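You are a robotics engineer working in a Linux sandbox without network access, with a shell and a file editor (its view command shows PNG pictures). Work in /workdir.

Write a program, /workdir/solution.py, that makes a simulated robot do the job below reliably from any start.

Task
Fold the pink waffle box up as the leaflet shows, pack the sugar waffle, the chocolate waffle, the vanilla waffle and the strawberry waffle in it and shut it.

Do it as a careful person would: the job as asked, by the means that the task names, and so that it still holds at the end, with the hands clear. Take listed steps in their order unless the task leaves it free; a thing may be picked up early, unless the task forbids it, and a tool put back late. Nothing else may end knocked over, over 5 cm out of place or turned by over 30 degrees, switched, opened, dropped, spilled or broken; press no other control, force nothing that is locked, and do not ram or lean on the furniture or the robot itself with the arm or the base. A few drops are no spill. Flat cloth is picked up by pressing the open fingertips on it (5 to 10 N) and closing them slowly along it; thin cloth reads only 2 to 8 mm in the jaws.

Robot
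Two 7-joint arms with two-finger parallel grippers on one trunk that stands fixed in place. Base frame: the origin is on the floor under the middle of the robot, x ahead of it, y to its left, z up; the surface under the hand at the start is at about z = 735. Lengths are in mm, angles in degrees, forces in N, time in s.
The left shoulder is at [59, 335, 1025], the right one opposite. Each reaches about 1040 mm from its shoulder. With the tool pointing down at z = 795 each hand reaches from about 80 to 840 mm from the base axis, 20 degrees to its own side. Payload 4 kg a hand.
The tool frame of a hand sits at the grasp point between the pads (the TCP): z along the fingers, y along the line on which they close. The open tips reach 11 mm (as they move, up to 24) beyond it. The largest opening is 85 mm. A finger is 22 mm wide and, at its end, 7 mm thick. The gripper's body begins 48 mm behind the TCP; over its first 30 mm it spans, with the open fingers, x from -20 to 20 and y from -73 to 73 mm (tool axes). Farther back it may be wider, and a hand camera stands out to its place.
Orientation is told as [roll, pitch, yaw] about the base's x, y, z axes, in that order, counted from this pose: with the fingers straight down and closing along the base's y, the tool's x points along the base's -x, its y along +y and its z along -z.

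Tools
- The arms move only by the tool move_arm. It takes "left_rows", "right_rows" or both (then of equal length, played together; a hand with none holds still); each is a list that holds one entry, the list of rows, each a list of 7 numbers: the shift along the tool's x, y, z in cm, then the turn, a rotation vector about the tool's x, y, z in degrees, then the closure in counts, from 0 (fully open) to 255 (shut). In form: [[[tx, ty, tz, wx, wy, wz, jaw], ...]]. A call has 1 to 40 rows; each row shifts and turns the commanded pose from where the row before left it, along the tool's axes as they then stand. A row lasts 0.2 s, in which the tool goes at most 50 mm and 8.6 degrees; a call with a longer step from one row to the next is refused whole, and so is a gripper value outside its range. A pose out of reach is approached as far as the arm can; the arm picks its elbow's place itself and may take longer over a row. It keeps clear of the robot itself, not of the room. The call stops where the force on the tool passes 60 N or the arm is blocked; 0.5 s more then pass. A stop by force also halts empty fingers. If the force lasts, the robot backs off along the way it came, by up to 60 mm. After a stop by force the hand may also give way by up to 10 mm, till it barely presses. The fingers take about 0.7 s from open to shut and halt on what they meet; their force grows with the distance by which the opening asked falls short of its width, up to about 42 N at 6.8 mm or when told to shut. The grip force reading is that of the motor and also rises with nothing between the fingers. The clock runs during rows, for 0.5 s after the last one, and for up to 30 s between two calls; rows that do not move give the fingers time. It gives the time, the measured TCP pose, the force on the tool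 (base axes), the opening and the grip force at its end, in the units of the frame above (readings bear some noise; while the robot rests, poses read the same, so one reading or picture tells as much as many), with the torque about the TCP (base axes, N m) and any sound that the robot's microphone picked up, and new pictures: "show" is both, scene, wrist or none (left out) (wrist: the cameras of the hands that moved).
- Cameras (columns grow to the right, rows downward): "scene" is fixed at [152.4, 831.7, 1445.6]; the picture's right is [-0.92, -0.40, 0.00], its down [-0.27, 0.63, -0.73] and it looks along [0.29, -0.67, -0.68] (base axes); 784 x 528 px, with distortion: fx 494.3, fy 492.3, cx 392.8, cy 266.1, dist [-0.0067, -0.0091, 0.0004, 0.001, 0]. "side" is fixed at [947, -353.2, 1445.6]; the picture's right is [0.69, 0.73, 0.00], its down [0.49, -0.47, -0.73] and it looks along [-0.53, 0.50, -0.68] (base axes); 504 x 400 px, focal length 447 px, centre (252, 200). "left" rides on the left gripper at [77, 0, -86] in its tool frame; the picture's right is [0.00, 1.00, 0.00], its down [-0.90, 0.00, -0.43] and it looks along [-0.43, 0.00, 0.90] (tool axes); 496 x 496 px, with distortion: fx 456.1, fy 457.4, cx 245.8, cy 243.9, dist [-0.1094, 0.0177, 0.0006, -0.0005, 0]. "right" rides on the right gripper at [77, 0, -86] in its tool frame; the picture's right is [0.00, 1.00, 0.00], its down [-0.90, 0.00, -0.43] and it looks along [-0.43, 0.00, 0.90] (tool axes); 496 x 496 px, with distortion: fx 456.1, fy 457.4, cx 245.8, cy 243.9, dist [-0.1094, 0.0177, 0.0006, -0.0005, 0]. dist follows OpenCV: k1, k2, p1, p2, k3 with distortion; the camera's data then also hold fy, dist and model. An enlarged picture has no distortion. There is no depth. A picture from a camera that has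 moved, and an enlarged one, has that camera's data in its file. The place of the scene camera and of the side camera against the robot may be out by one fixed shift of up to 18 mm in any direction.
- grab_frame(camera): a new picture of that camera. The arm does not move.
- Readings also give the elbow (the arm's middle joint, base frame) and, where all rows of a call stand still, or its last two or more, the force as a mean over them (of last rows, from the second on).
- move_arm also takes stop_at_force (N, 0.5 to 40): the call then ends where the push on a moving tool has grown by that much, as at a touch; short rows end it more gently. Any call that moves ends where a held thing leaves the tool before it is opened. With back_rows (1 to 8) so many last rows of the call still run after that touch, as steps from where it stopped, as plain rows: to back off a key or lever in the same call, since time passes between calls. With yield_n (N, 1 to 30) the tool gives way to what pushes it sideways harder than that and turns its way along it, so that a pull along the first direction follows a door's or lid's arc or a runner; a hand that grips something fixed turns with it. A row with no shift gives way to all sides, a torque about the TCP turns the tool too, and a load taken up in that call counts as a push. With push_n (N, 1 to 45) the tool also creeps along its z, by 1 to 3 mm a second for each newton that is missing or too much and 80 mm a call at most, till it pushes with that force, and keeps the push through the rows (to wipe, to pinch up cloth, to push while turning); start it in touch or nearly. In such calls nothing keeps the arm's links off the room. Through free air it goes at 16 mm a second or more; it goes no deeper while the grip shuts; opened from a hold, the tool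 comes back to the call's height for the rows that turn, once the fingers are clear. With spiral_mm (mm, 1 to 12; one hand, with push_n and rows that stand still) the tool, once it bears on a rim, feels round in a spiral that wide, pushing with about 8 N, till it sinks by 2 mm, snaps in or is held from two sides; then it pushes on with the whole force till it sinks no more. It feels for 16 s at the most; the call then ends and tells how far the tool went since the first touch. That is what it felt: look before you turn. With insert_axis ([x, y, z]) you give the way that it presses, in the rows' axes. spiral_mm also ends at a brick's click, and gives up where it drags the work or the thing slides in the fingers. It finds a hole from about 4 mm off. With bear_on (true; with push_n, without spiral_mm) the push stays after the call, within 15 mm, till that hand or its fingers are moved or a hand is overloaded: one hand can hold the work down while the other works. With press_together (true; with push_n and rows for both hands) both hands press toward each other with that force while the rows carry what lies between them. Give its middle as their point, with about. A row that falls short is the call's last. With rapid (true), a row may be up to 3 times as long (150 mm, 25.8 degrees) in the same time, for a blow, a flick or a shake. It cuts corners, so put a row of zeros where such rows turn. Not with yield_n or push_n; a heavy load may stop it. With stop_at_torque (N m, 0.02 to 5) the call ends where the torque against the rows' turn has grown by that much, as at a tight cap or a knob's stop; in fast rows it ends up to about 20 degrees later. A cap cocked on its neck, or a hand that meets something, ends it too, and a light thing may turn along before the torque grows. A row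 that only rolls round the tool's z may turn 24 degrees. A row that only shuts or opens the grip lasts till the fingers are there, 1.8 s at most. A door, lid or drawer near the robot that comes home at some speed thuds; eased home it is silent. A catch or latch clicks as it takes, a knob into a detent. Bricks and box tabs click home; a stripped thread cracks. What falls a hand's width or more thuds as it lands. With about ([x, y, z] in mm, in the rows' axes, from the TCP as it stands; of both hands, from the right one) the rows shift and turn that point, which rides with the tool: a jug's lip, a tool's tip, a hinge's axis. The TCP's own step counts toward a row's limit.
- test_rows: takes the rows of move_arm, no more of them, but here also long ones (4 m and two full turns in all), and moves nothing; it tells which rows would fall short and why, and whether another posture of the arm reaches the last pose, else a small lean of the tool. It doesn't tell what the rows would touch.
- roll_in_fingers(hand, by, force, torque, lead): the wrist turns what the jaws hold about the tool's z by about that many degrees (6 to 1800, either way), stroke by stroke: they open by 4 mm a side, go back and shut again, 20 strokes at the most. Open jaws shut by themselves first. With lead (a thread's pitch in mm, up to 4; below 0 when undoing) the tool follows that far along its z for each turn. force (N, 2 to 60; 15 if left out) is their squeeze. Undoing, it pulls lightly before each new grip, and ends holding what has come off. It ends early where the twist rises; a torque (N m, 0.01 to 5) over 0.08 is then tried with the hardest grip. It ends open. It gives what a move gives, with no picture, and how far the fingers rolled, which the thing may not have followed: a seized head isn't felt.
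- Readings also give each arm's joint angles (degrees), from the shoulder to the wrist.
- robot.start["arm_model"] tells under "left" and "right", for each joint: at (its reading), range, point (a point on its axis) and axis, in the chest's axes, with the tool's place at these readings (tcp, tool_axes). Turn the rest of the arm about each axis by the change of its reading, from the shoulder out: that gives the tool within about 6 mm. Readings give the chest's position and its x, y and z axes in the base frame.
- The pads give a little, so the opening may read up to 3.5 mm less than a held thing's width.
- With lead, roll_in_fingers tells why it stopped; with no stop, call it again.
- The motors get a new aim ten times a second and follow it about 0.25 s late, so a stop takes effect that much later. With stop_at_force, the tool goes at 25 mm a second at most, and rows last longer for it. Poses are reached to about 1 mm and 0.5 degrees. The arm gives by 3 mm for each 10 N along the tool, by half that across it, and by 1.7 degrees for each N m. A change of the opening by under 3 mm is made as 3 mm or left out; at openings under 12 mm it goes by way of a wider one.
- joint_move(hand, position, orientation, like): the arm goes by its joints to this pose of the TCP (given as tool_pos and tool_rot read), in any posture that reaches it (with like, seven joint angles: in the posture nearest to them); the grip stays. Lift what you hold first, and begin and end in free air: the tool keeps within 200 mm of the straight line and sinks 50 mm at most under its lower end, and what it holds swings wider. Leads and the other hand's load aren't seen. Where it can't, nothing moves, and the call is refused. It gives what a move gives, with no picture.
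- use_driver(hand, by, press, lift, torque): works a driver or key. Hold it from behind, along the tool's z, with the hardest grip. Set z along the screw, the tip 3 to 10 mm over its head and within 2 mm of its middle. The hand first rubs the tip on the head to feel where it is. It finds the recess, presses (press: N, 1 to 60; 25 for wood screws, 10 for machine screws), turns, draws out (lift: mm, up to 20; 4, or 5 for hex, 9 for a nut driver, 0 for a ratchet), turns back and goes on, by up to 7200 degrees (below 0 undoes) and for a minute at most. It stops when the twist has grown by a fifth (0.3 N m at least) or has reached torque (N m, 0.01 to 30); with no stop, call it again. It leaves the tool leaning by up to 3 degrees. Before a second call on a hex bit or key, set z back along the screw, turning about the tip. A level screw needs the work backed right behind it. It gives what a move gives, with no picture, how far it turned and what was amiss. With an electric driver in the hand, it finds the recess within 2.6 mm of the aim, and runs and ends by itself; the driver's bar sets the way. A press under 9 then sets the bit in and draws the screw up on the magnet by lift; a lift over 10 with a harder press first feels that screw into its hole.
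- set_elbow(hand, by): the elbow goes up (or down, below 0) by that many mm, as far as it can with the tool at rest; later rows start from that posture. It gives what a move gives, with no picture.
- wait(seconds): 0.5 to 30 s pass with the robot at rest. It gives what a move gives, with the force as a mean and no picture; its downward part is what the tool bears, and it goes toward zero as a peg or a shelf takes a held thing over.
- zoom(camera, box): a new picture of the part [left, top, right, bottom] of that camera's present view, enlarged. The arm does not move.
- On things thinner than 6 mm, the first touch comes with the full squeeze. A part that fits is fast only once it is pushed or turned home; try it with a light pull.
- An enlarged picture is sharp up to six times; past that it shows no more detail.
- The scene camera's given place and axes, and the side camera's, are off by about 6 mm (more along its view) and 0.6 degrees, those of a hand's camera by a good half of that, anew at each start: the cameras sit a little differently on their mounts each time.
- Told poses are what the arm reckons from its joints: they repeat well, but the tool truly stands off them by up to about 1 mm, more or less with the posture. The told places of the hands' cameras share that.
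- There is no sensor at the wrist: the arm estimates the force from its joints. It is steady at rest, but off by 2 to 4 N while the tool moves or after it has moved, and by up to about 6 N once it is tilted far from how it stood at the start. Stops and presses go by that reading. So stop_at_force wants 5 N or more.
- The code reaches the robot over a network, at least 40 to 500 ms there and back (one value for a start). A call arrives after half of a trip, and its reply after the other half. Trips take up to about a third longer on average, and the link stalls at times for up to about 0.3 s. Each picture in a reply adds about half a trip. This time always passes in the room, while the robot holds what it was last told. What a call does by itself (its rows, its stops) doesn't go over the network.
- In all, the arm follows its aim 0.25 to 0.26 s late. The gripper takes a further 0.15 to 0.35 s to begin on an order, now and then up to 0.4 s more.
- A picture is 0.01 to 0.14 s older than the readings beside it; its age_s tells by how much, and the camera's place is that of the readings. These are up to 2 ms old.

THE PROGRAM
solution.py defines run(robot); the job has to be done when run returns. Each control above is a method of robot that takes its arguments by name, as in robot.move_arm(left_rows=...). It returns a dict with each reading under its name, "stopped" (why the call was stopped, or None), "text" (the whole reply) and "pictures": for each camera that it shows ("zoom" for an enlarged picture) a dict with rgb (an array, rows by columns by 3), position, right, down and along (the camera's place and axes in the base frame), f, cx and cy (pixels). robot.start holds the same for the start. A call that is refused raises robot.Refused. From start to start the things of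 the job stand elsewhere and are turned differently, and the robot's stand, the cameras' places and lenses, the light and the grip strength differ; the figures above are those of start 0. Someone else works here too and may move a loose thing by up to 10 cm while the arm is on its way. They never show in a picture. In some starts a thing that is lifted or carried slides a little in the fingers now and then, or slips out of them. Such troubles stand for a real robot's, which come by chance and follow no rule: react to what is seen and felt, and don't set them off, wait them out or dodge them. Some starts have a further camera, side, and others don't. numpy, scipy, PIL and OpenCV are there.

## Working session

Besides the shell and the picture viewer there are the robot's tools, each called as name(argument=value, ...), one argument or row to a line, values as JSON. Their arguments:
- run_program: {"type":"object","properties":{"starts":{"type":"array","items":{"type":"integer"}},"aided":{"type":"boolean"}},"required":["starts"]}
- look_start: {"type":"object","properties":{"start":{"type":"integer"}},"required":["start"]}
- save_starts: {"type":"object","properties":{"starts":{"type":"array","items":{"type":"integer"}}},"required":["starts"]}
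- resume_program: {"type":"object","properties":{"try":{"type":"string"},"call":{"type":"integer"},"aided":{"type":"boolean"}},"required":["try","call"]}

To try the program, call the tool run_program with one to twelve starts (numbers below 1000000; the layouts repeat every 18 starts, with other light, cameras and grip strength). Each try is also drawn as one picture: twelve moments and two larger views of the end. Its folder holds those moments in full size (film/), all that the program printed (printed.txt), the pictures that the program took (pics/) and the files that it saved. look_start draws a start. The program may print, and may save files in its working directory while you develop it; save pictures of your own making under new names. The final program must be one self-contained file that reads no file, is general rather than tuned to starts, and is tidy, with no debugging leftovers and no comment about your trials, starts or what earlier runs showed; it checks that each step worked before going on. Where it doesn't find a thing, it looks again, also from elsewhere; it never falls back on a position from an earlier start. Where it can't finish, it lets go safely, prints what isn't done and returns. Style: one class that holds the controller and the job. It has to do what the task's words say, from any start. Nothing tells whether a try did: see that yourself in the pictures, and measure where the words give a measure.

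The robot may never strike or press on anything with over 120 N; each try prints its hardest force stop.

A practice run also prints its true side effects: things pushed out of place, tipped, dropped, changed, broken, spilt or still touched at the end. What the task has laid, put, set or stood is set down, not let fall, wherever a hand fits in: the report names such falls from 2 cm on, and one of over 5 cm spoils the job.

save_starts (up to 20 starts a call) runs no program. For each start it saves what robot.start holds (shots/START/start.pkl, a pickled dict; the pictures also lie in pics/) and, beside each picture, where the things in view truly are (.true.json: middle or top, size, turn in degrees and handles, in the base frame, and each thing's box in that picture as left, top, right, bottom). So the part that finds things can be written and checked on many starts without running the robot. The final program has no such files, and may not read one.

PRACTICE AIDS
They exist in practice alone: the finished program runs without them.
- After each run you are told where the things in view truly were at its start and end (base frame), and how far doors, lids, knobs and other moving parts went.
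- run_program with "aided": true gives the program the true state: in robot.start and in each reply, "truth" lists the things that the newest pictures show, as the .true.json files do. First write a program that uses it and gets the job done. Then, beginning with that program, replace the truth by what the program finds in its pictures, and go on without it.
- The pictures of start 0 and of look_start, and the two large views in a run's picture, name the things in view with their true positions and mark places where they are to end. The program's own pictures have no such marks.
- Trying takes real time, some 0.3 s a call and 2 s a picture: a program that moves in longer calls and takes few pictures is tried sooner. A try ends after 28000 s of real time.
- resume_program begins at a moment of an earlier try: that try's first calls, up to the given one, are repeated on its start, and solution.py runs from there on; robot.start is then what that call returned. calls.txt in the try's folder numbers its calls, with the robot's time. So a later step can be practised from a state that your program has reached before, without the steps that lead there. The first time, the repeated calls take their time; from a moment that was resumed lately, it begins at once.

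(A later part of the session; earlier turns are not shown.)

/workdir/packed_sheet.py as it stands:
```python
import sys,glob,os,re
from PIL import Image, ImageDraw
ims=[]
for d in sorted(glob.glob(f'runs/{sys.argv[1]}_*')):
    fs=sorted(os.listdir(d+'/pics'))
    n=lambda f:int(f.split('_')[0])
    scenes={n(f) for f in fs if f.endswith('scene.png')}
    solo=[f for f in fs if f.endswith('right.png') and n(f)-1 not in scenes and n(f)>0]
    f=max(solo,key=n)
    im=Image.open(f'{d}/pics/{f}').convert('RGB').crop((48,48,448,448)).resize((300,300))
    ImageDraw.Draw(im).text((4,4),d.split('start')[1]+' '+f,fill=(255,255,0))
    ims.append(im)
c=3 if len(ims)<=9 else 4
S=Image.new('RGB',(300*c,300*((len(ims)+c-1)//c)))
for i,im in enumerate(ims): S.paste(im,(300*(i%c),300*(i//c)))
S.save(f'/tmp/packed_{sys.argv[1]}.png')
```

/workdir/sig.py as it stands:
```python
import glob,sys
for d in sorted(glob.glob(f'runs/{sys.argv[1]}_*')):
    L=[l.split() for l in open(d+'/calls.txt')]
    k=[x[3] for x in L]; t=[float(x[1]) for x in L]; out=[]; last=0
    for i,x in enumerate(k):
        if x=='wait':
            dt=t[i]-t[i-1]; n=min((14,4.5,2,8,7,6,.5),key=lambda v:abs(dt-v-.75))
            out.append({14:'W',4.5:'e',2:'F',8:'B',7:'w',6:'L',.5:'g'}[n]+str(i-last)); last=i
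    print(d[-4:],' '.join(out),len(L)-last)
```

run_program(
  starts=[10017,10018,10019,10020,10021,10022,10023,10024,10025],
)

```text
start 10017: the program ran to its end; ended at 861 s after 504 calls; force stops 0; side effects: none; picture: runs/131_start10017/film.png
truly, at the start (base frame, mm): pink waffle box middle [389.0, 276.0, 736.0], turned -5.0 degrees; sugar waffle middle [453.0, -194.0, 749.0], turned -25.0 degrees; pink waffle box inside top [389.0, 278.0, 737.0], turned -5.0 degrees; chocolate waffle middle [487.0, -126.0, 749.0], turned -30.0 degrees; vanilla waffle middle [351.0, -143.0, 749.0], turned -28.0 degrees; strawberry waffle middle [385.0, -75.0, 749.0], turned -24.0 degrees; pink waffle box right front ear middle [509.0, 152.0, 736.0], turned to -0.0 degrees (shut 90.0, open 0.0); pink waffle box right side middle [519.0, 264.0, 736.0], turned to 0.0 degrees (shut 90.0, open 0.0); waffle box leaflet middle [736.0, 289.0, 868.0], turned -95.0 degrees; waffle tray middle [419.0, -135.0, 741.0], turned -117.0 degrees; pink waffle box front wall middle [379.0, 167.0, 736.0], turned to -0.0 degrees (shut 90.0, open 0.0); pink waffle box wall top middle [376.0, 140.0, 736.0], turned to -0.0 degrees (shut 90.0, open 0.0); pink waffle box inner wall middle [374.0, 113.0, 736.0], turned to -0.0 degrees (shut 90.0, open 0.0); pink waffle box right back ear middle [529.0, 373.0, 736.0], turned to 0.0 degrees (shut 90.0, open 0.0); pink waffle box back wall middle [399.0, 386.0, 736.0], turned to -0.0 degrees (shut 90.0, open 0.0); pink waffle box left front ear middle [249.0, 177.0, 736.0], turned to -0.0 degrees (shut 90.0, open 0.0)
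truly, at the end (base frame, mm): pink waffle box middle [482.0, 115.0, 736.0], turned -2.0 degrees; pink waffle box inside top [483.0, 117.0, 737.0], turned -2.0 degrees; pink waffle box wall top middle [479.0, 32.0, 785.0], turned to 84.9 degrees (shut 90.0, open 0.0); pink waffle box front wall middle [479.0, 29.0, 761.0], turned to 89.4 degrees (shut 90.0, open 0.0); pink waffle box inner wall middle [480.0, 36.0, 761.0], turned to 94.2 degrees (shut 90.0, open 0.0); pink waffle box lid flap middle [480.0, 40.0, 758.0], turned to 85.1 degrees (shut 90.0, open 0.0); pink waffle box lid middle [483.0, 121.0, 782.0], turned to 94.7 degrees (shut 90.0, open 0.0); pink waffle box left lid wing middle [381.0, 123.0, 762.0], turned to 90.3 degrees (shut 90.0, open 0.0); pink waffle box right lid wing middle [585.0, 115.0, 762.0], turned to 90.1 degrees (shut 90.0, open 0.0); pink waffle box left side middle [376.0, 119.0, 761.0], turned to 89.6 degrees (shut 90.0, open 0.0); pink waffle box right side middle [589.0, 111.0, 761.0], turned to 90.0 degrees (shut 90.0, open 0.0); pink waffle box back wall middle [486.0, 202.0, 761.0], turned to 87.6 degrees (shut 90.0, open 0.0); waffle tray middle [419.0, -135.0, 741.0], turned -117.0 degrees; waffle box leaflet middle [736.0, 289.0, 868.0], turned -95.0 degrees
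truly, parts that move: pink waffle box right front ear turns from 90 (shut) to 0 (open) degrees: -0 at the start, -13.9 to 146.2 on the way, 89.6 at the end; pink waffle box right side turns from 90 (shut) to 0 (open) degrees: 0 at the start, 0 to 142.5 on the way, 90 at the end; pink waffle box front wall turns from 90 (shut) to 0 (open) degrees: -0 at the start, -0 to 90.4 on the way, 89.4 at the end; pink waffle box wall top turns from 90 (shut) to 0 (open) degrees: -0 at the start, -0 to 99.4 on the way, 84.9 at the end; pink waffle box inner wall turns from 90 (shut) to 0 (open) degrees: -0 at the start, -0 to 108.4 on the way, 94.2 at the end; pink waffle box right back ear turns from 90 (shut) to 0 (open) degrees: 0 at the start, -13.9 to 149.5 on the way, 89.4 at the end; pink waffle box back wall turns from 90 (shut) to 0 (open) degrees: -0 at the start, -0.1 to 90.9 on the way, 87.6 at the end; pink waffle box left front ear turns from 90 (shut) to 0 (open) degrees: -0 at the start, -14 to 149.4 on the way, 89.6 at the end
The box is folded, packed and shut.

start 10018: the program ran to its end; ended at 732 s after 465 calls; force stops 0; side effects: none; picture: runs/131_start10018/film.png
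truly, at the start (base frame, mm): pink waffle box middle [434.0, 233.0, 736.0], turned 28.0 degrees; sugar waffle middle [489.0, -57.0, 749.0], turned 106.0 degrees; pink waffle box inside top [433.0, 234.0, 737.0], turned 28.0 degrees; chocolate waffle middle [416.0, -76.0, 749.0], turned 101.0 degrees; vanilla waffle middle [517.0, -168.0, 749.0], turned 103.0 degrees; strawberry waffle middle [443.0, -186.0, 749.0], turned 107.0 degrees; pink waffle box right side middle [549.0, 295.0, 736.0], turned to 0.0 degrees (shut 90.0, open 0.0); pink waffle box front wall middle [486.0, 136.0, 736.0], turned to -0.0 degrees (shut 90.0, open 0.0); pink waffle box right front ear middle [602.0, 196.0, 736.0], turned to -0.0 degrees (shut 90.0, open 0.0); pink waffle box wall top middle [499.0, 112.0, 736.0], turned to -0.0 degrees (shut 90.0, open 0.0); pink waffle box inner wall middle [512.0, 89.0, 736.0], turned to -0.0 degrees (shut 90.0, open 0.0); waffle tray middle [466.0, -122.0, 741.0], turned 14.0 degrees; pink waffle box back wall middle [381.0, 329.0, 736.0], turned to -0.0 degrees (shut 90.0, open 0.0); pink waffle box right back ear middle [496.0, 391.0, 736.0], turned to 0.0 degrees (shut 90.0, open 0.0); pink waffle box left side middle [319.0, 171.0, 736.0], turned to 0.0 degrees (shut 90.0, open 0.0); pink waffle box left front ear middle [372.0, 72.0, 736.0], turned to -0.0 degrees (shut 90.0, open 0.0)
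truly, at the end (base frame, mm): pink waffle box inside top [475.0, 134.0, 737.0], turned -4.0 degrees; pink waffle box wall top middle [469.0, 50.0, 785.0], turned to 85.0 degrees (shut 90.0, open 0.0); pink waffle box front wall middle [469.0, 47.0, 761.0], turned to 89.4 degrees (shut 90.0, open 0.0); pink waffle box inner wall middle [469.0, 53.0, 761.0], turned to 94.1 degrees (shut 90.0, open 0.0); pink waffle box lid flap middle [469.0, 57.0, 758.0], turned to 85.1 degrees (shut 90.0, open 0.0); pink waffle box lid middle [475.0, 139.0, 782.0], turned to 94.7 degrees (shut 90.0, open 0.0); pink waffle box left lid wing middle [373.0, 143.0, 762.0], turned to 90.2 degrees (shut 90.0, open 0.0); pink waffle box right lid wing middle [577.0, 129.0, 762.0], turned to 89.9 degrees (shut 90.0, open 0.0); pink waffle box right side middle [581.0, 125.0, 761.0], turned to 89.9 degrees (shut 90.0, open 0.0); pink waffle box left side middle [368.0, 140.0, 761.0], turned to 89.6 degrees (shut 90.0, open 0.0); pink waffle box back wall middle [481.0, 219.0, 761.0], turned to 87.6 degrees (shut 90.0, open 0.0); waffle tray middle [466.0, -122.0, 741.0], turned 14.0 degrees; waffle box leaflet middle [781.0, 197.0, 868.0], turned -92.0 degrees
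truly, parts that move: pink waffle box right side turns from 90 (shut) to 0 (open) degrees: 0 at the start, 0 to 143.2 on the way, 89.9 at the end; pink waffle box front wall turns from 90 (shut) to 0 (open) degrees: -0 at the start, -0 to 90.7 on the way, 89.4 at the end; pink waffle box right front ear turns from 90 (shut) to 0 (open) degrees: -0 at the start, -16.6 to 148.8 on the way, 89.6 at the end; pink waffle box wall top turns from 90 (shut) to 0 (open) degrees: -0 at the start, -0 to 98.9 on the way, 85 at the end; pink waffle box inner wall turns from 90 (shut) to 0 (open) degrees: -0 at the start, -0 to 107.7 on the way, 94.1 at the end; pink waffle box back wall turns from 90 (shut) to 0 (open) degrees: -0 at the start, -0 to 90.8 on the way, 87.6 at the end; pink waffle box right back ear turns from 90 (shut) to 0 (open) degrees: 0 at the start, -16.5 to 147.7 on the way, 89.4 at the end; pink waffle box left side turns from 90 (shut) to 0 (open) degrees: 0 at the start, 0 to 143.9 on the way, 89.6 at the end
The box is folded, packed and shut.

start 10019: the program ran to its end; ended at 767 s after 461 calls; force stops 0; side effects: none; picture: runs/131_start10019/film.png
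truly, at the start (base frame, mm): pink waffle box middle [405.0, 115.0, 736.0], turned 18.0 degrees; sugar waffle middle [406.0, -247.0, 749.0], turned 75.0 degrees; pink waffle box inside top [404.0, 116.0, 737.0], turned 18.0 degrees; chocolate waffle middle [334.0, -225.0, 749.0], turned 70.0 degrees; vanilla waffle middle [373.0, -356.0, 749.0], turned 72.0 degrees; strawberry waffle middle [300.0, -334.0, 749.0], turned 76.0 degrees; pink waffle box front wall middle [440.0, 10.0, 736.0], turned to -0.0 degrees (shut 90.0, open 0.0); pink waffle box wall top middle [448.0, -15.0, 736.0], turned to -0.0 degrees (shut 90.0, open 0.0); pink waffle box inner wall middle [456.0, -41.0, 736.0], turned to -0.0 degrees (shut 90.0, open 0.0); pink waffle box right front ear middle [564.0, 50.0, 736.0], turned to -0.0 degrees (shut 90.0, open 0.0); pink waffle box right side middle [529.0, 156.0, 736.0], turned to 0.0 degrees (shut 90.0, open 0.0); pink waffle box left front ear middle [316.0, -32.0, 736.0], turned to -0.0 degrees (shut 90.0, open 0.0); pink waffle box left side middle [281.0, 74.0, 736.0], turned to 0.0 degrees (shut 90.0, open 0.0); pink waffle box back wall middle [370.0, 219.0, 736.0], turned to -0.0 degrees (shut 90.0, open 0.0); waffle box leaflet middle [731.0, -22.0, 868.0], turned -93.0 degrees; pink waffle box right back ear middle [494.0, 260.0, 736.0], turned to 0.0 degrees (shut 90.0, open 0.0)
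truly, at the end (base frame, mm): pink waffle box middle [490.0, 51.0, 736.0], turned 0.0 degrees; pink waffle box inside top [490.0, 53.0, 737.0], turned 0.0 degrees; pink waffle box wall top middle [490.0, -32.0, 785.0], turned to 84.5 degrees (shut 90.0, open 0.0); pink waffle box front wall middle [490.0, -35.0, 761.0], turned to 89.4 degrees (shut 90.0, open 0.0); pink waffle box inner wall middle [490.0, -29.0, 762.0], turned to 94.6 degrees (shut 90.0, open 0.0); pink waffle box lid flap middle [490.0, -25.0, 758.0], turned to 85.1 degrees (shut 90.0, open 0.0); pink waffle box lid middle [490.0, 57.0, 782.0], turned to 94.7 degrees (shut 90.0, open 0.0); pink waffle box left lid wing middle [388.0, 55.0, 762.0], turned to 89.7 degrees (shut 90.0, open 0.0); pink waffle box left side middle [383.0, 51.0, 761.0], turned to 89.6 degrees (shut 90.0, open 0.0); pink waffle box right lid wing middle [592.0, 55.0, 762.0], turned to 89.6 degrees (shut 90.0, open 0.0); pink waffle box right side middle [596.0, 51.0, 761.0], turned to 89.9 degrees (shut 90.0, open 0.0); pink waffle box back wall middle [490.0, 138.0, 761.0], turned to 87.6 degrees (shut 90.0, open 0.0); waffle box leaflet middle [731.0, -22.0, 868.0], turned -93.0 degrees; waffle tray middle [353.0, -290.0, 741.0], turned -17.0 degrees
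truly, parts that move: pink waffle box front wall turns from 90 (shut) to 0 (open) degrees: -0 at the start, -0 to 89.8 on the way, 89.4 at the end; pink waffle box wall top turns from 90 (shut) to 0 (open) degrees: -0 at the start, -0 to 97.7 on the way, 84.5 at the end; pink waffle box inner wall turns from 90 (shut) to 0 (open) degrees: -0 at the start, -0 to 108.2 on the way, 94.6 at the end; pink waffle box right front ear turns from 90 (shut) to 0 (open) degrees: -0 at the start, -12.5 to 146.2 on the way, 89.6 at the end; pink waffle box right side turns from 90 (shut) to 0 (open) degrees: 0 at the start, 0 to 141.9 on the way, 89.9 at the end; pink waffle box left front ear turns from 90 (shut) to 0 (open) degrees: -0 at the start, -18.8 to 146.3 on the way, 89.6 at the end; pink waffle box left side turns from 90 (shut) to 0 (open) degrees: 0 at the start, 0 to 144 on the way, 89.6 at the end; pink waffle box back wall turns from 90 (shut) to 0 (open) degrees: -0 at the start, -0.1 to 90.9 on the way, 87.6 at the end
The box is folded, packed and shut.

start 10020: the program ran to its end; ended at 782 s after 480 calls; force stops 0; side effects: none; picture: runs/131_start10020/film.png
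truly, at the start (base frame, mm): pink waffle box middle [400.0, 214.0, 736.0], turned -14.0 degrees; sugar waffle middle [506.0, -126.0, 749.0], turned 74.0 degrees; pink waffle box inside top [401.0, 215.0, 737.0], turned -14.0 degrees; chocolate waffle middle [433.0, -102.0, 749.0], turned 69.0 degrees; vanilla waffle middle [471.0, -234.0, 749.0], turned 71.0 degrees; strawberry waffle middle [398.0, -211.0, 749.0], turned 75.0 degrees; waffle tray middle [452.0, -168.0, 741.0], turned -18.0 degrees; pink waffle box right side middle [527.0, 182.0, 736.0], turned to 0.0 degrees (shut 90.0, open 0.0); pink waffle box right front ear middle [500.0, 74.0, 736.0], turned to -0.0 degrees (shut 90.0, open 0.0); pink waffle box right back ear middle [553.0, 289.0, 736.0], turned to 0.0 degrees (shut 90.0, open 0.0); pink waffle box front wall middle [374.0, 107.0, 736.0], turned to -0.0 degrees (shut 90.0, open 0.0); pink waffle box back wall middle [427.0, 321.0, 736.0], turned to -0.0 degrees (shut 90.0, open 0.0); pink waffle box wall top middle [367.0, 81.0, 736.0], turned to -0.0 degrees (shut 90.0, open 0.0); pink waffle box inner wall middle [361.0, 55.0, 736.0], turned to -0.0 degrees (shut 90.0, open 0.0); waffle box leaflet middle [794.0, 257.0, 868.0], turned -83.0 degrees; pink waffle box right lid wing middle [570.0, 397.0, 736.0], turned to 0.0 degrees (shut 90.0, open 0.0)
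truly, at the end (base frame, mm): pink waffle box middle [494.0, 89.0, 736.0], turned 0.0 degrees; pink waffle box inside top [494.0, 91.0, 737.0], turned 0.0 degrees; pink waffle box wall top middle [494.0, 6.0, 785.0], turned to 84.8 degrees (shut 90.0, open 0.0); pink waffle box front wall middle [494.0, 3.0, 761.0], turned to 89.4 degrees (shut 90.0, open 0.0); pink waffle box inner wall middle [494.0, 10.0, 761.0], turned to 94.3 degrees (shut 90.0, open 0.0); pink waffle box lid flap middle [494.0, 14.0, 758.0], turned to 85.1 degrees (shut 90.0, open 0.0); pink waffle box lid middle [494.0, 96.0, 782.0], turned to 94.7 degrees (shut 90.0, open 0.0); pink waffle box right lid wing middle [596.0, 93.0, 762.0], turned to 89.2 degrees (shut 90.0, open 0.0); pink waffle box left lid wing middle [392.0, 92.0, 762.0], turned to 90.8 degrees (shut 90.0, open 0.0); pink waffle box right side middle [600.0, 90.0, 761.0], turned to 90.3 degrees (shut 90.0, open 0.0); pink waffle box left side middle [387.0, 89.0, 761.0], turned to 89.6 degrees (shut 90.0, open 0.0); pink waffle box back wall middle [493.0, 176.0, 761.0], turned to 87.6 degrees (shut 90.0, open 0.0); waffle tray middle [452.0, -168.0, 741.0], turned -18.0 degrees; waffle box leaflet middle [794.0, 257.0, 868.0], turned -83.0 degrees
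truly, parts that move: pink waffle box right side turns from 90 (shut) to 0 (open) degrees: 0 at the start, 0 to 141.7 on the way, 90.3 at the end; pink waffle box right front ear turns from 90 (shut) to 0 (open) degrees: -0 at the start, -12.2 to 145.6 on the way, 89.6 at the end; pink waffle box right back ear turns from 90 (shut) to 0 (open) degrees: 0 at the start, -12.2 to 147.5 on the way, 89.5 at the end; pink waffle box front wall turns from 90 (shut) to 0 (open) degrees: -0 at the start, -0 to 90.8 on the way, 89.4 at the end; pink waffle box back wall turns from 90 (shut) to 0 (open) degrees: -0 at the start, -0.1 to 91 on the way, 87.6 at the end; pink waffle box wall top turns from 90 (shut) to 0 (open) degrees: -0 at the start, -0 to 99.8 on the way, 84.8 at the end; pink waffle box inner wall turns from 90 (shut) to 0 (open) degrees: -0 at the start, -0 to 107.6 on the way, 94.3 at the end; pink waffle box right lid wing turns from 90 (shut) to 0 (open) degrees: 0 at the start, 0 to 151.8 on the way, 89.2 at the end
Trying again: the waffle is not where it should be.
The box is folded, packed and shut.

start 10021: the program ran to its end; ended at 892 s after 464 calls; force stops 0; side effects: none; picture: runs/131_start10021/film.png
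truly, at the start (base frame, mm): pink waffle box middle [428.0, 208.0, 736.0], turned 12.0 degrees; sugar waffle middle [447.0, -195.0, 749.0], turned -66.0 degrees; pink waffle box inside top [428.0, 210.0, 737.0], turned 12.0 degrees; chocolate waffle middle [517.0, -167.0, 749.0], turned -71.0 degrees; vanilla waffle middle [405.0, -89.0, 749.0], turned -69.0 degrees; strawberry waffle middle [475.0, -61.0, 749.0], turned -65.0 degrees; pink waffle box right side middle [556.0, 235.0, 736.0], turned to 0.0 degrees (shut 90.0, open 0.0); pink waffle box back wall middle [406.0, 316.0, 736.0], turned to -0.0 degrees (shut 90.0, open 0.0); pink waffle box right back ear middle [533.0, 342.0, 736.0], turned to 0.0 degrees (shut 90.0, open 0.0); pink waffle box front wall middle [451.0, 100.0, 736.0], turned to -0.0 degrees (shut 90.0, open 0.0); pink waffle box right front ear middle [579.0, 126.0, 736.0], turned to -0.0 degrees (shut 90.0, open 0.0); waffle tray middle [461.0, -128.0, 741.0], turned -158.0 degrees; pink waffle box wall top middle [457.0, 74.0, 736.0], turned to -0.0 degrees (shut 90.0, open 0.0); pink waffle box left side middle [301.0, 181.0, 736.0], turned to 0.0 degrees (shut 90.0, open 0.0); pink waffle box inner wall middle [462.0, 48.0, 736.0], turned to -0.0 degrees (shut 90.0, open 0.0); pink waffle box lid middle [384.0, 419.0, 736.0], turned to 0.0 degrees (shut 90.0, open 0.0)
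truly, at the end (base frame, mm): pink waffle box inside top [481.0, 122.0, 737.0], turned 0.0 degrees; pink waffle box wall top middle [481.0, 37.0, 785.0], turned to 84.9 degrees (shut 90.0, open 0.0); pink waffle box front wall middle [481.0, 34.0, 761.0], turned to 89.4 degrees (shut 90.0, open 0.0); pink waffle box inner wall middle [481.0, 41.0, 761.0], turned to 94.2 degrees (shut 90.0, open 0.0); pink waffle box lid flap middle [481.0, 45.0, 758.0], turned to 85.1 degrees (shut 90.0, open 0.0); pink waffle box lid middle [481.0, 127.0, 782.0], turned to 94.7 degrees (shut 90.0, open 0.0); pink waffle box left lid wing middle [379.0, 123.0, 762.0], turned to 91.4 degrees (shut 90.0, open 0.0); pink waffle box left side middle [374.0, 119.0, 761.0], turned to 89.6 degrees (shut 90.0, open 0.0); pink waffle box right lid wing middle [583.0, 125.0, 762.0], turned to 88.6 degrees (shut 90.0, open 0.0); pink waffle box right side middle [587.0, 121.0, 761.0], turned to 90.3 degrees (shut 90.0, open 0.0); pink waffle box back wall middle [480.0, 207.0, 761.0], turned to 87.6 degrees (shut 90.0, open 0.0); waffle tray middle [461.0, -128.0, 741.0], turned -158.0 degrees; pink waffle box right back ear middle [560.0, 204.0, 760.0], turned to 89.5 degrees (shut 90.0, open 0.0); waffle box leaflet middle [786.0, 79.0, 868.0], turned -86.0 degrees
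truly, parts that move: pink waffle box right side turns from 90 (shut) to 0 (open) degrees: 0 at the start, 0 to 142 on the way, 90.3 at the end; pink waffle box back wall turns from 90 (shut) to 0 (open) degrees: -0 at the start, -0.2 to 90.8 on the way, 87.6 at the end; pink waffle box right back ear turns from 90 (shut) to 0 (open) degrees: 0 at the start, -12.7 to 147.1 on the way, 89.5 at the end; pink waffle box front wall turns from 90 (shut) to 0 (open) degrees: -0 at the start, -0 to 90.6 on the way, 89.4 at the end; pink waffle box right front ear turns from 90 (shut) to 0 (open) degrees: -0 at the start, -12.8 to 145.4 on the way, 89.6 at the end; pink waffle box wall top turns from 90 (shut) to 0 (open) degrees: -0 at the start, -0 to 99.9 on the way, 84.9 at the end; pink waffle box left side turns from 90 (shut) to 0 (open) degrees: 0 at the start, 0 to 142.6 on the way, 89.6 at the end; pink waffle box inner wall turns from 90 (shut) to 0 (open) degrees: -0 at the start, -0 to 107.5 on the way, 94.2 at the end
The box is folded, packed and shut.

start 10022: the program ran to its end; ended at 848 s after 544 calls; force stops 0; side effects: none; picture: runs/131_start10022/film.png
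truly, at the start (base frame, mm): pink waffle box middle [423.0, 200.0, 736.0], turned -26.0 degrees; sugar waffle middle [478.0, -133.0, 749.0], turned 70.0 degrees; pink waffle box inside top [424.0, 202.0, 737.0], turned -26.0 degrees; chocolate waffle middle [408.0, -105.0, 749.0], turned 65.0 degrees; vanilla waffle middle [435.0, -239.0, 749.0], turned 67.0 degrees; strawberry waffle middle [365.0, -210.0, 749.0], turned 71.0 degrees; waffle tray middle [422.0, -172.0, 741.0], turned -22.0 degrees; pink waffle box front wall middle [376.0, 101.0, 736.0], turned to -0.0 degrees (shut 90.0, open 0.0); pink waffle box wall top middle [364.0, 77.0, 736.0], turned to -0.0 degrees (shut 90.0, open 0.0); pink waffle box right front ear middle [493.0, 43.0, 736.0], turned to -0.0 degrees (shut 90.0, open 0.0); pink waffle box right side middle [541.0, 144.0, 736.0], turned to 0.0 degrees (shut 90.0, open 0.0); pink waffle box inner wall middle [353.0, 53.0, 736.0], turned to -0.0 degrees (shut 90.0, open 0.0); pink waffle box back wall middle [471.0, 300.0, 736.0], turned to -0.0 degrees (shut 90.0, open 0.0); pink waffle box right back ear middle [588.0, 243.0, 736.0], turned to 0.0 degrees (shut 90.0, open 0.0); pink waffle box left front ear middle [258.0, 156.0, 736.0], turned to -0.0 degrees (shut 90.0, open 0.0); pink waffle box left side middle [306.0, 257.0, 736.0], turned to 0.0 degrees (shut 90.0, open 0.0)
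truly, at the end (base frame, mm): pink waffle box middle [496.0, 90.0, 736.0], turned 0.0 degrees; pink waffle box inside top [496.0, 92.0, 737.0], turned 0.0 degrees; pink waffle box wall top middle [496.0, 7.0, 785.0], turned to 84.9 degrees (shut 90.0, open 0.0); pink waffle box front wall middle [496.0, 4.0, 761.0], turned to 89.4 degrees (shut 90.0, open 0.0); pink waffle box inner wall middle [496.0, 10.0, 761.0], turned to 94.2 degrees (shut 90.0, open 0.0); pink waffle box lid flap middle [496.0, 14.0, 758.0], turned to 85.1 degrees (shut 90.0, open 0.0); pink waffle box lid middle [496.0, 96.0, 782.0], turned to 94.7 degrees (shut 90.0, open 0.0); pink waffle box right lid wing middle [598.0, 94.0, 762.0], turned to 88.7 degrees (shut 90.0, open 0.0); pink waffle box left lid wing middle [393.0, 93.0, 762.0], turned to 89.6 degrees (shut 90.0, open 0.0); pink waffle box right side middle [602.0, 91.0, 761.0], turned to 90.0 degrees (shut 90.0, open 0.0); pink waffle box left side middle [389.0, 90.0, 761.0], turned to 89.8 degrees (shut 90.0, open 0.0); pink waffle box back wall middle [495.0, 177.0, 761.0], turned to 87.6 degrees (shut 90.0, open 0.0); waffle tray middle [422.0, -172.0, 741.0], turned -22.0 degrees; waffle box leaflet middle [783.0, 145.0, 868.0], turned -79.0 degrees
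truly, parts that move: pink waffle box front wall turns from 90 (shut) to 0 (open) degrees: -0 at the start, -0 to 90.5 on the way, 89.4 at the end; pink waffle box wall top turns from 90 (shut) to 0 (open) degrees: -0 at the start, -0 to 99.4 on the way, 84.9 at the end; pink waffle box right front ear turns from 90 (shut) to 0 (open) degrees: -0 at the start, -12.3 to 146 on the way, 89.6 at the end; pink waffle box right side turns from 90 (shut) to 0 (open) degrees: 0 at the start, 0 to 141.7 on the way, 90 at the end; pink waffle box inner wall turns from 90 (shut) to 0 (open) degrees: -0 at the start, -0 to 108.2 on the way, 94.2 at the end; pink waffle box back wall turns from 90 (shut) to 0 (open) degrees: -0 at the start, -0 to 90.8 on the way, 87.6 at the end; pink waffle box right back ear turns from 90 (shut) to 0 (open) degrees: 0 at the start, -12.2 to 149.3 on the way, 89.4 at the end; pink waffle box left front ear turns from 90 (shut) to 0 (open) degrees: -0 at the start, -18.6 to 147.6 on the way, 89.6 at the end
Trying again: a waffle has slipped out of the fingers.
Trying again: a waffle has slipped out of the fingers.
The box is folded, packed and shut.

start 10023: the program ran to its end; ended at 878 s after 470 calls; force stops 0; side effects: none; picture: runs/131_start10023/film.png
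truly, at the start (base frame, mm): pink waffle box middle [418.0, 73.0, 736.0], turned -7.0 degrees; sugar waffle middle [403.0, -232.0, 749.0], turned 115.0 degrees; pink waffle box inside top [419.0, 74.0, 737.0], turned -7.0 degrees; chocolate waffle middle [333.0, -261.0, 749.0], turned 110.0 degrees; vanilla waffle middle [448.0, -337.0, 749.0], turned 112.0 degrees; strawberry waffle middle [378.0, -366.0, 749.0], turned 116.0 degrees; pink waffle box right side middle [548.0, 57.0, 736.0], turned to 0.0 degrees (shut 90.0, open 0.0); pink waffle box front wall middle [405.0, -37.0, 736.0], turned to -0.0 degrees (shut 90.0, open 0.0); pink waffle box wall top middle [402.0, -64.0, 736.0], turned to -0.0 degrees (shut 90.0, open 0.0); pink waffle box right front ear middle [534.0, -55.0, 736.0], turned to -0.0 degrees (shut 90.0, open 0.0); pink waffle box back wall middle [432.0, 182.0, 736.0], turned to -0.0 degrees (shut 90.0, open 0.0); pink waffle box inner wall middle [398.0, -90.0, 736.0], turned to -0.0 degrees (shut 90.0, open 0.0); pink waffle box right back ear middle [561.0, 165.0, 736.0], turned to 0.0 degrees (shut 90.0, open 0.0); pink waffle box left side middle [289.0, 89.0, 736.0], turned to 0.0 degrees (shut 90.0, open 0.0); pink waffle box left front ear middle [275.0, -22.0, 736.0], turned to -0.0 degrees (shut 90.0, open 0.0); pink waffle box left back ear middle [303.0, 197.0, 736.0], turned to 0.0 degrees (shut 90.0, open 0.0)
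truly, at the end (base frame, mm): pink waffle box middle [485.0, 48.0, 736.0], turned 0.0 degrees; pink waffle box inside top [485.0, 50.0, 737.0], turned 0.0 degrees; pink waffle box wall top middle [484.0, -35.0, 785.0], turned to 84.5 degrees (shut 90.0, open 0.0); pink waffle box front wall middle [484.0, -37.0, 761.0], turned to 89.4 degrees (shut 90.0, open 0.0); pink waffle box inner wall middle [484.0, -31.0, 762.0], turned to 94.7 degrees (shut 90.0, open 0.0); pink waffle box lid flap middle [484.0, -27.0, 758.0], turned to 85.1 degrees (shut 90.0, open 0.0); pink waffle box lid middle [485.0, 55.0, 782.0], turned to 94.6 degrees (shut 90.0, open 0.0); pink waffle box left lid wing middle [383.0, 53.0, 762.0], turned to 92.3 degrees (shut 90.0, open 0.0); pink waffle box left side middle [379.0, 49.0, 761.0], turned to 89.6 degrees (shut 90.0, open 0.0); pink waffle box right lid wing middle [587.0, 51.0, 762.0], turned to 90.2 degrees (shut 90.0, open 0.0); pink waffle box right side middle [591.0, 48.0, 761.0], turned to 90.3 degrees (shut 90.0, open 0.0); pink waffle box back wall middle [485.0, 135.0, 761.0], turned to 87.6 degrees (shut 90.0, open 0.0); waffle tray middle [391.0, -299.0, 741.0], turned 23.0 degrees; waffle box leaflet middle [797.0, 46.0, 868.0], turned -108.0 degrees
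truly, parts that move: pink waffle box right side turns from 90 (shut) to 0 (open) degrees: 0 at the start, 0 to 141.8 on the way, 90.3 at the end; pink waffle box front wall turns from 90 (shut) to 0 (open) degrees: -0 at the start, -0 to 90.5 on the way, 89.4 at the end; pink waffle box wall top turns from 90 (shut) to 0 (open) degrees: -0 at the start, -0 to 99.1 on the way, 84.5 at the end; pink waffle box right front ear turns from 90 (shut) to 0 (open) degrees: -0 at the start, -12.4 to 145.7 on the way, 89.6 at the end; pink waffle box back wall turns from 90 (shut) to 0 (open) degrees: -0 at the start, -0.1 to 90.9 on the way, 87.6 at the end; pink waffle box inner wall turns from 90 (shut) to 0 (open) degrees: -0 at the start, -0 to 108.9 on the way, 94.7 at the end; pink waffle box right back ear turns from 90 (shut) to 0 (open) degrees: 0 at the start, -12.4 to 147.2 on the way, 89.5 at the end; pink waffle box left side turns from 90 (shut) to 0 (open) degrees: 0 at the start, 0 to 143.4 on the way, 89.6 at the end
The box is folded, packed and shut.

start 10024: the program ran to its end; ended at 798 s after 465 calls; force stops 0; side effects: none; picture: runs/131_start10024/film.png
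truly, at the start (base frame, mm): pink waffle box middle [450.0, 180.0, 736.0], turned -34.0 degrees; sugar waffle middle [415.0, -139.0, 749.0], turned -167.0 degrees; pink waffle box inside top [451.0, 181.0, 737.0], turned -34.0 degrees; chocolate waffle middle [430.0, -214.0, 749.0], turned -172.0 degrees; vanilla waffle middle [527.0, -117.0, 749.0], turned -170.0 degrees; strawberry waffle middle [542.0, -191.0, 749.0], turned -166.0 degrees; waffle tray middle [478.0, -165.0, 741.0], turned 101.0 degrees; pink waffle box back wall middle [512.0, 271.0, 736.0], turned to -0.0 degrees (shut 90.0, open 0.0); pink waffle box right side middle [559.0, 107.0, 736.0], turned to 0.0 degrees (shut 90.0, open 0.0); pink waffle box right back ear middle [620.0, 197.0, 736.0], turned to 0.0 degrees (shut 90.0, open 0.0); pink waffle box front wall middle [389.0, 89.0, 736.0], turned to -0.0 degrees (shut 90.0, open 0.0); pink waffle box right front ear middle [496.0, 14.0, 736.0], turned to -0.0 degrees (shut 90.0, open 0.0); pink waffle box left side middle [342.0, 253.0, 736.0], turned to 0.0 degrees (shut 90.0, open 0.0); pink waffle box wall top middle [373.0, 67.0, 736.0], turned to -0.0 degrees (shut 90.0, open 0.0); pink waffle box lid middle [571.0, 359.0, 736.0], turned to 0.0 degrees (shut 90.0, open 0.0); pink waffle box left back ear middle [404.0, 344.0, 736.0], turned to 0.0 degrees (shut 90.0, open 0.0)
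truly, at the end (base frame, mm): pink waffle box middle [488.0, 54.0, 736.0], turned 0.0 degrees; pink waffle box inside top [488.0, 56.0, 737.0], turned 0.0 degrees; pink waffle box wall top middle [488.0, -29.0, 785.0], turned to 84.8 degrees (shut 90.0, open 0.0); pink waffle box front wall middle [488.0, -31.0, 761.0], turned to 89.4 degrees (shut 90.0, open 0.0); pink waffle box inner wall middle [488.0, -25.0, 761.0], turned to 94.3 degrees (shut 90.0, open 0.0); pink waffle box lid flap middle [488.0, -21.0, 758.0], turned to 85.1 degrees (shut 90.0, open 0.0); pink waffle box lid middle [488.0, 61.0, 782.0], turned to 94.7 degrees (shut 90.0, open 0.0); waffle tray middle [478.0, -165.0, 741.0], turned 101.0 degrees; pink waffle box left lid wing middle [386.0, 58.0, 762.0], turned to 90.1 degrees (shut 90.0, open 0.0); pink waffle box right lid wing middle [591.0, 58.0, 762.0], turned to 88.5 degrees (shut 90.0, open 0.0); pink waffle box right side middle [594.0, 55.0, 761.0], turned to 90.1 degrees (shut 90.0, open 0.0); pink waffle box left side middle [382.0, 54.0, 761.0], turned to 89.6 degrees (shut 90.0, open 0.0); pink waffle box back wall middle [488.0, 141.0, 761.0], turned to 87.6 degrees (shut 90.0, open 0.0); waffle box leaflet middle [833.0, 124.0, 868.0], turned -92.0 degrees
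truly, parts that move: pink waffle box back wall turns from 90 (shut) to 0 (open) degrees: -0 at the start, -0 to 91.1 on the way, 87.6 at the end; pink waffle box right side turns from 90 (shut) to 0 (open) degrees: 0 at the start, 0 to 141.5 on the way, 90.1 at the end; pink waffle box right back ear turns from 90 (shut) to 0 (open) degrees: 0 at the start, -11.8 to 149.5 on the way, 89.4 at the end; pink waffle box front wall turns from 90 (shut) to 0 (open) degrees: -0 at the start, -0 to 90.8 on the way, 89.4 at the end; pink waffle box right front ear turns from 90 (shut) to 0 (open) degrees: -0 at the start, -11.8 to 145.9 on the way, 89.6 at the end; pink waffle box left side turns from 90 (shut) to 0 (open) degrees: 0 at the start, 0 to 141.7 on the way, 89.6 at the end; pink waffle box wall top turns from 90 (shut) to 0 (open) degrees: -0 at the start, -0 to 99.4 on the way, 84.8 at the end; pink waffle box lid turns from 90 (shut) to 0 (open) degrees: 0 at the start, -1 to 94.7 on the way, 94.7 at the end
The box is folded, packed and shut.

start 10025: the program ran to its end; ended at 895 s after 471 calls; force stops 0; side effects: none; picture: runs/131_start10025/film.png
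truly, at the start (base frame, mm): pink waffle box middle [367.0, 151.0, 736.0], turned -17.0 degrees; sugar waffle middle [414.0, -273.0, 749.0], turned -31.0 degrees; pink waffle box inside top [367.0, 153.0, 737.0], turned -17.0 degrees; chocolate waffle middle [455.0, -210.0, 749.0], turned -36.0 degrees; vanilla waffle middle [318.0, -211.0, 749.0], turned -34.0 degrees; strawberry waffle middle [360.0, -147.0, 749.0], turned -30.0 degrees; pink waffle box right side middle [492.0, 113.0, 736.0], turned to 0.0 degrees (shut 90.0, open 0.0); pink waffle box right front ear middle [459.0, 6.0, 736.0], turned to -0.0 degrees (shut 90.0, open 0.0); waffle box leaflet middle [735.0, 184.0, 868.0], turned -79.0 degrees; pink waffle box right back ear middle [523.0, 218.0, 736.0], turned to 0.0 degrees (shut 90.0, open 0.0); waffle tray middle [387.0, -210.0, 741.0], turned -123.0 degrees; pink waffle box front wall middle [335.0, 46.0, 736.0], turned to -0.0 degrees (shut 90.0, open 0.0); pink waffle box back wall middle [399.0, 257.0, 736.0], turned to -0.0 degrees (shut 90.0, open 0.0); pink waffle box wall top middle [327.0, 20.0, 736.0], turned to -0.0 degrees (shut 90.0, open 0.0); pink waffle box right lid wing middle [547.0, 326.0, 736.0], turned to 0.0 degrees (shut 90.0, open 0.0); pink waffle box inner wall middle [319.0, -5.0, 736.0], turned to -0.0 degrees (shut 90.0, open 0.0)
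truly, at the end (base frame, mm): pink waffle box middle [487.0, 41.0, 736.0], turned 0.0 degrees; pink waffle box inside top [487.0, 42.0, 737.0], turned 0.0 degrees; pink waffle box wall top middle [488.0, -42.0, 785.0], turned to 83.9 degrees (shut 90.0, open 0.0); pink waffle box front wall middle [488.0, -45.0, 761.0], turned to 89.4 degrees (shut 90.0, open 0.0); pink waffle box inner wall middle [488.0, -39.0, 762.0], turned to 95.2 degrees (shut 90.0, open 0.0); pink waffle box lid flap middle [488.0, -35.0, 758.0], turned to 85.1 degrees (shut 90.0, open 0.0); pink waffle box lid middle [487.0, 47.0, 782.0], turned to 94.7 degrees (shut 90.0, open 0.0); pink waffle box left lid wing middle [385.0, 44.0, 762.0], turned to 90.4 degrees (shut 90.0, open 0.0); pink waffle box right lid wing middle [589.0, 45.0, 762.0], turned to 91.2 degrees (shut 90.0, open 0.0); pink waffle box left side middle [381.0, 40.0, 761.0], turned to 89.6 degrees (shut 90.0, open 0.0); pink waffle box right side middle [593.0, 42.0, 761.0], turned to 90.4 degrees (shut 90.0, open 0.0); pink waffle box back wall middle [487.0, 128.0, 761.0], turned to 87.6 degrees (shut 90.0, open 0.0); waffle tray middle [387.0, -210.0, 741.0], turned -123.0 degrees; waffle box leaflet middle [735.0, 184.0, 868.0], turned -79.0 degrees
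truly, parts that move: pink waffle box right side turns from 90 (shut) to 0 (open) degrees: 0 at the start, 0 to 142.7 on the way, 90.4 at the end; pink waffle box right front ear turns from 90 (shut) to 0 (open) degrees: -0 at the start, -14.3 to 147 on the way, 89.6 at the end; pink waffle box right back ear turns from 90 (shut) to 0 (open) degrees: 0 at the start, -14.3 to 145.7 on the way, 89.5 at the end; pink waffle box front wall turns from 90 (shut) to 0 (open) degrees: -0 at the start, -0 to 90.6 on the way, 89.4 at the end; pink waffle box back wall turns from 90 (shut) to 0 (open) degrees: -0 at the start, -0.2 to 91.1 on the way, 87.6 at the end; pink waffle box wall top turns from 90 (shut) to 0 (open) degrees: -0 at the start, -0 to 99.4 on the way, 83.9 at the end; pink waffle box right lid wing turns from 90 (shut) to 0 (open) degrees: 0 at the start, 0 to 154.8 on the way, 91.2 at the end; pink waffle box inner wall turns from 90 (shut) to 0 (open) degrees: -0 at the start, -0 to 107.3 on the way, 95.2 at the end
The box is folded, packed and shut.
```

```bash
cd /workdir; cp solution.py final_v15.py; cp -r src src_v15; python3 sig.py 131; python3 packed_sheet.py 131
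```

```text
0017 W32 W41 e23 e4 e38 e4 F41 B30 w43 w42 w27 g36 g27 g28 g27 L53 8
0018 W33 W40 e23 e4 e23 e4 F26 B31 w43 w27 w29 g37 g27 g27 g29 L54 8
0019 W32 W40 e23 e4 e23 e4 F25 B31 w28 w43 w27 g36 g27 g27 g27 g3 L53 8
0020 W32 W41 e23 e4 e23 e4 F25 B30 w43 w27 w29 g36 g27 g27 g49 L52 8
0021 W32 W40 e23 e4 e23 e4 F25 B30 w43 w27 w28 g36 g28 g3 g27 g28 g3 L52 8
0022 W32 W40 e23 e4 e23 e4 F26 B30 w43 w42 w28 g36 g27 g7 g28 g27 g27 g7 g28 L54 8
0023 W32 W40 e23 e4 e23 e4 F25 B31 w43 w26 w27 g36 g3 g27 g27 g3 g27 g3 g3 g3 L52 8
0024 W32 W41 e23 e4 e23 e4 F25 B31 w43 w27 w28 g36 g3 g27 g27 g3 g27 L53 8
0025 W32 W40 e24 e4 e23 e4 F25 B30 w43 w42 w27 g36 g27 g27 g27 L52 8
```

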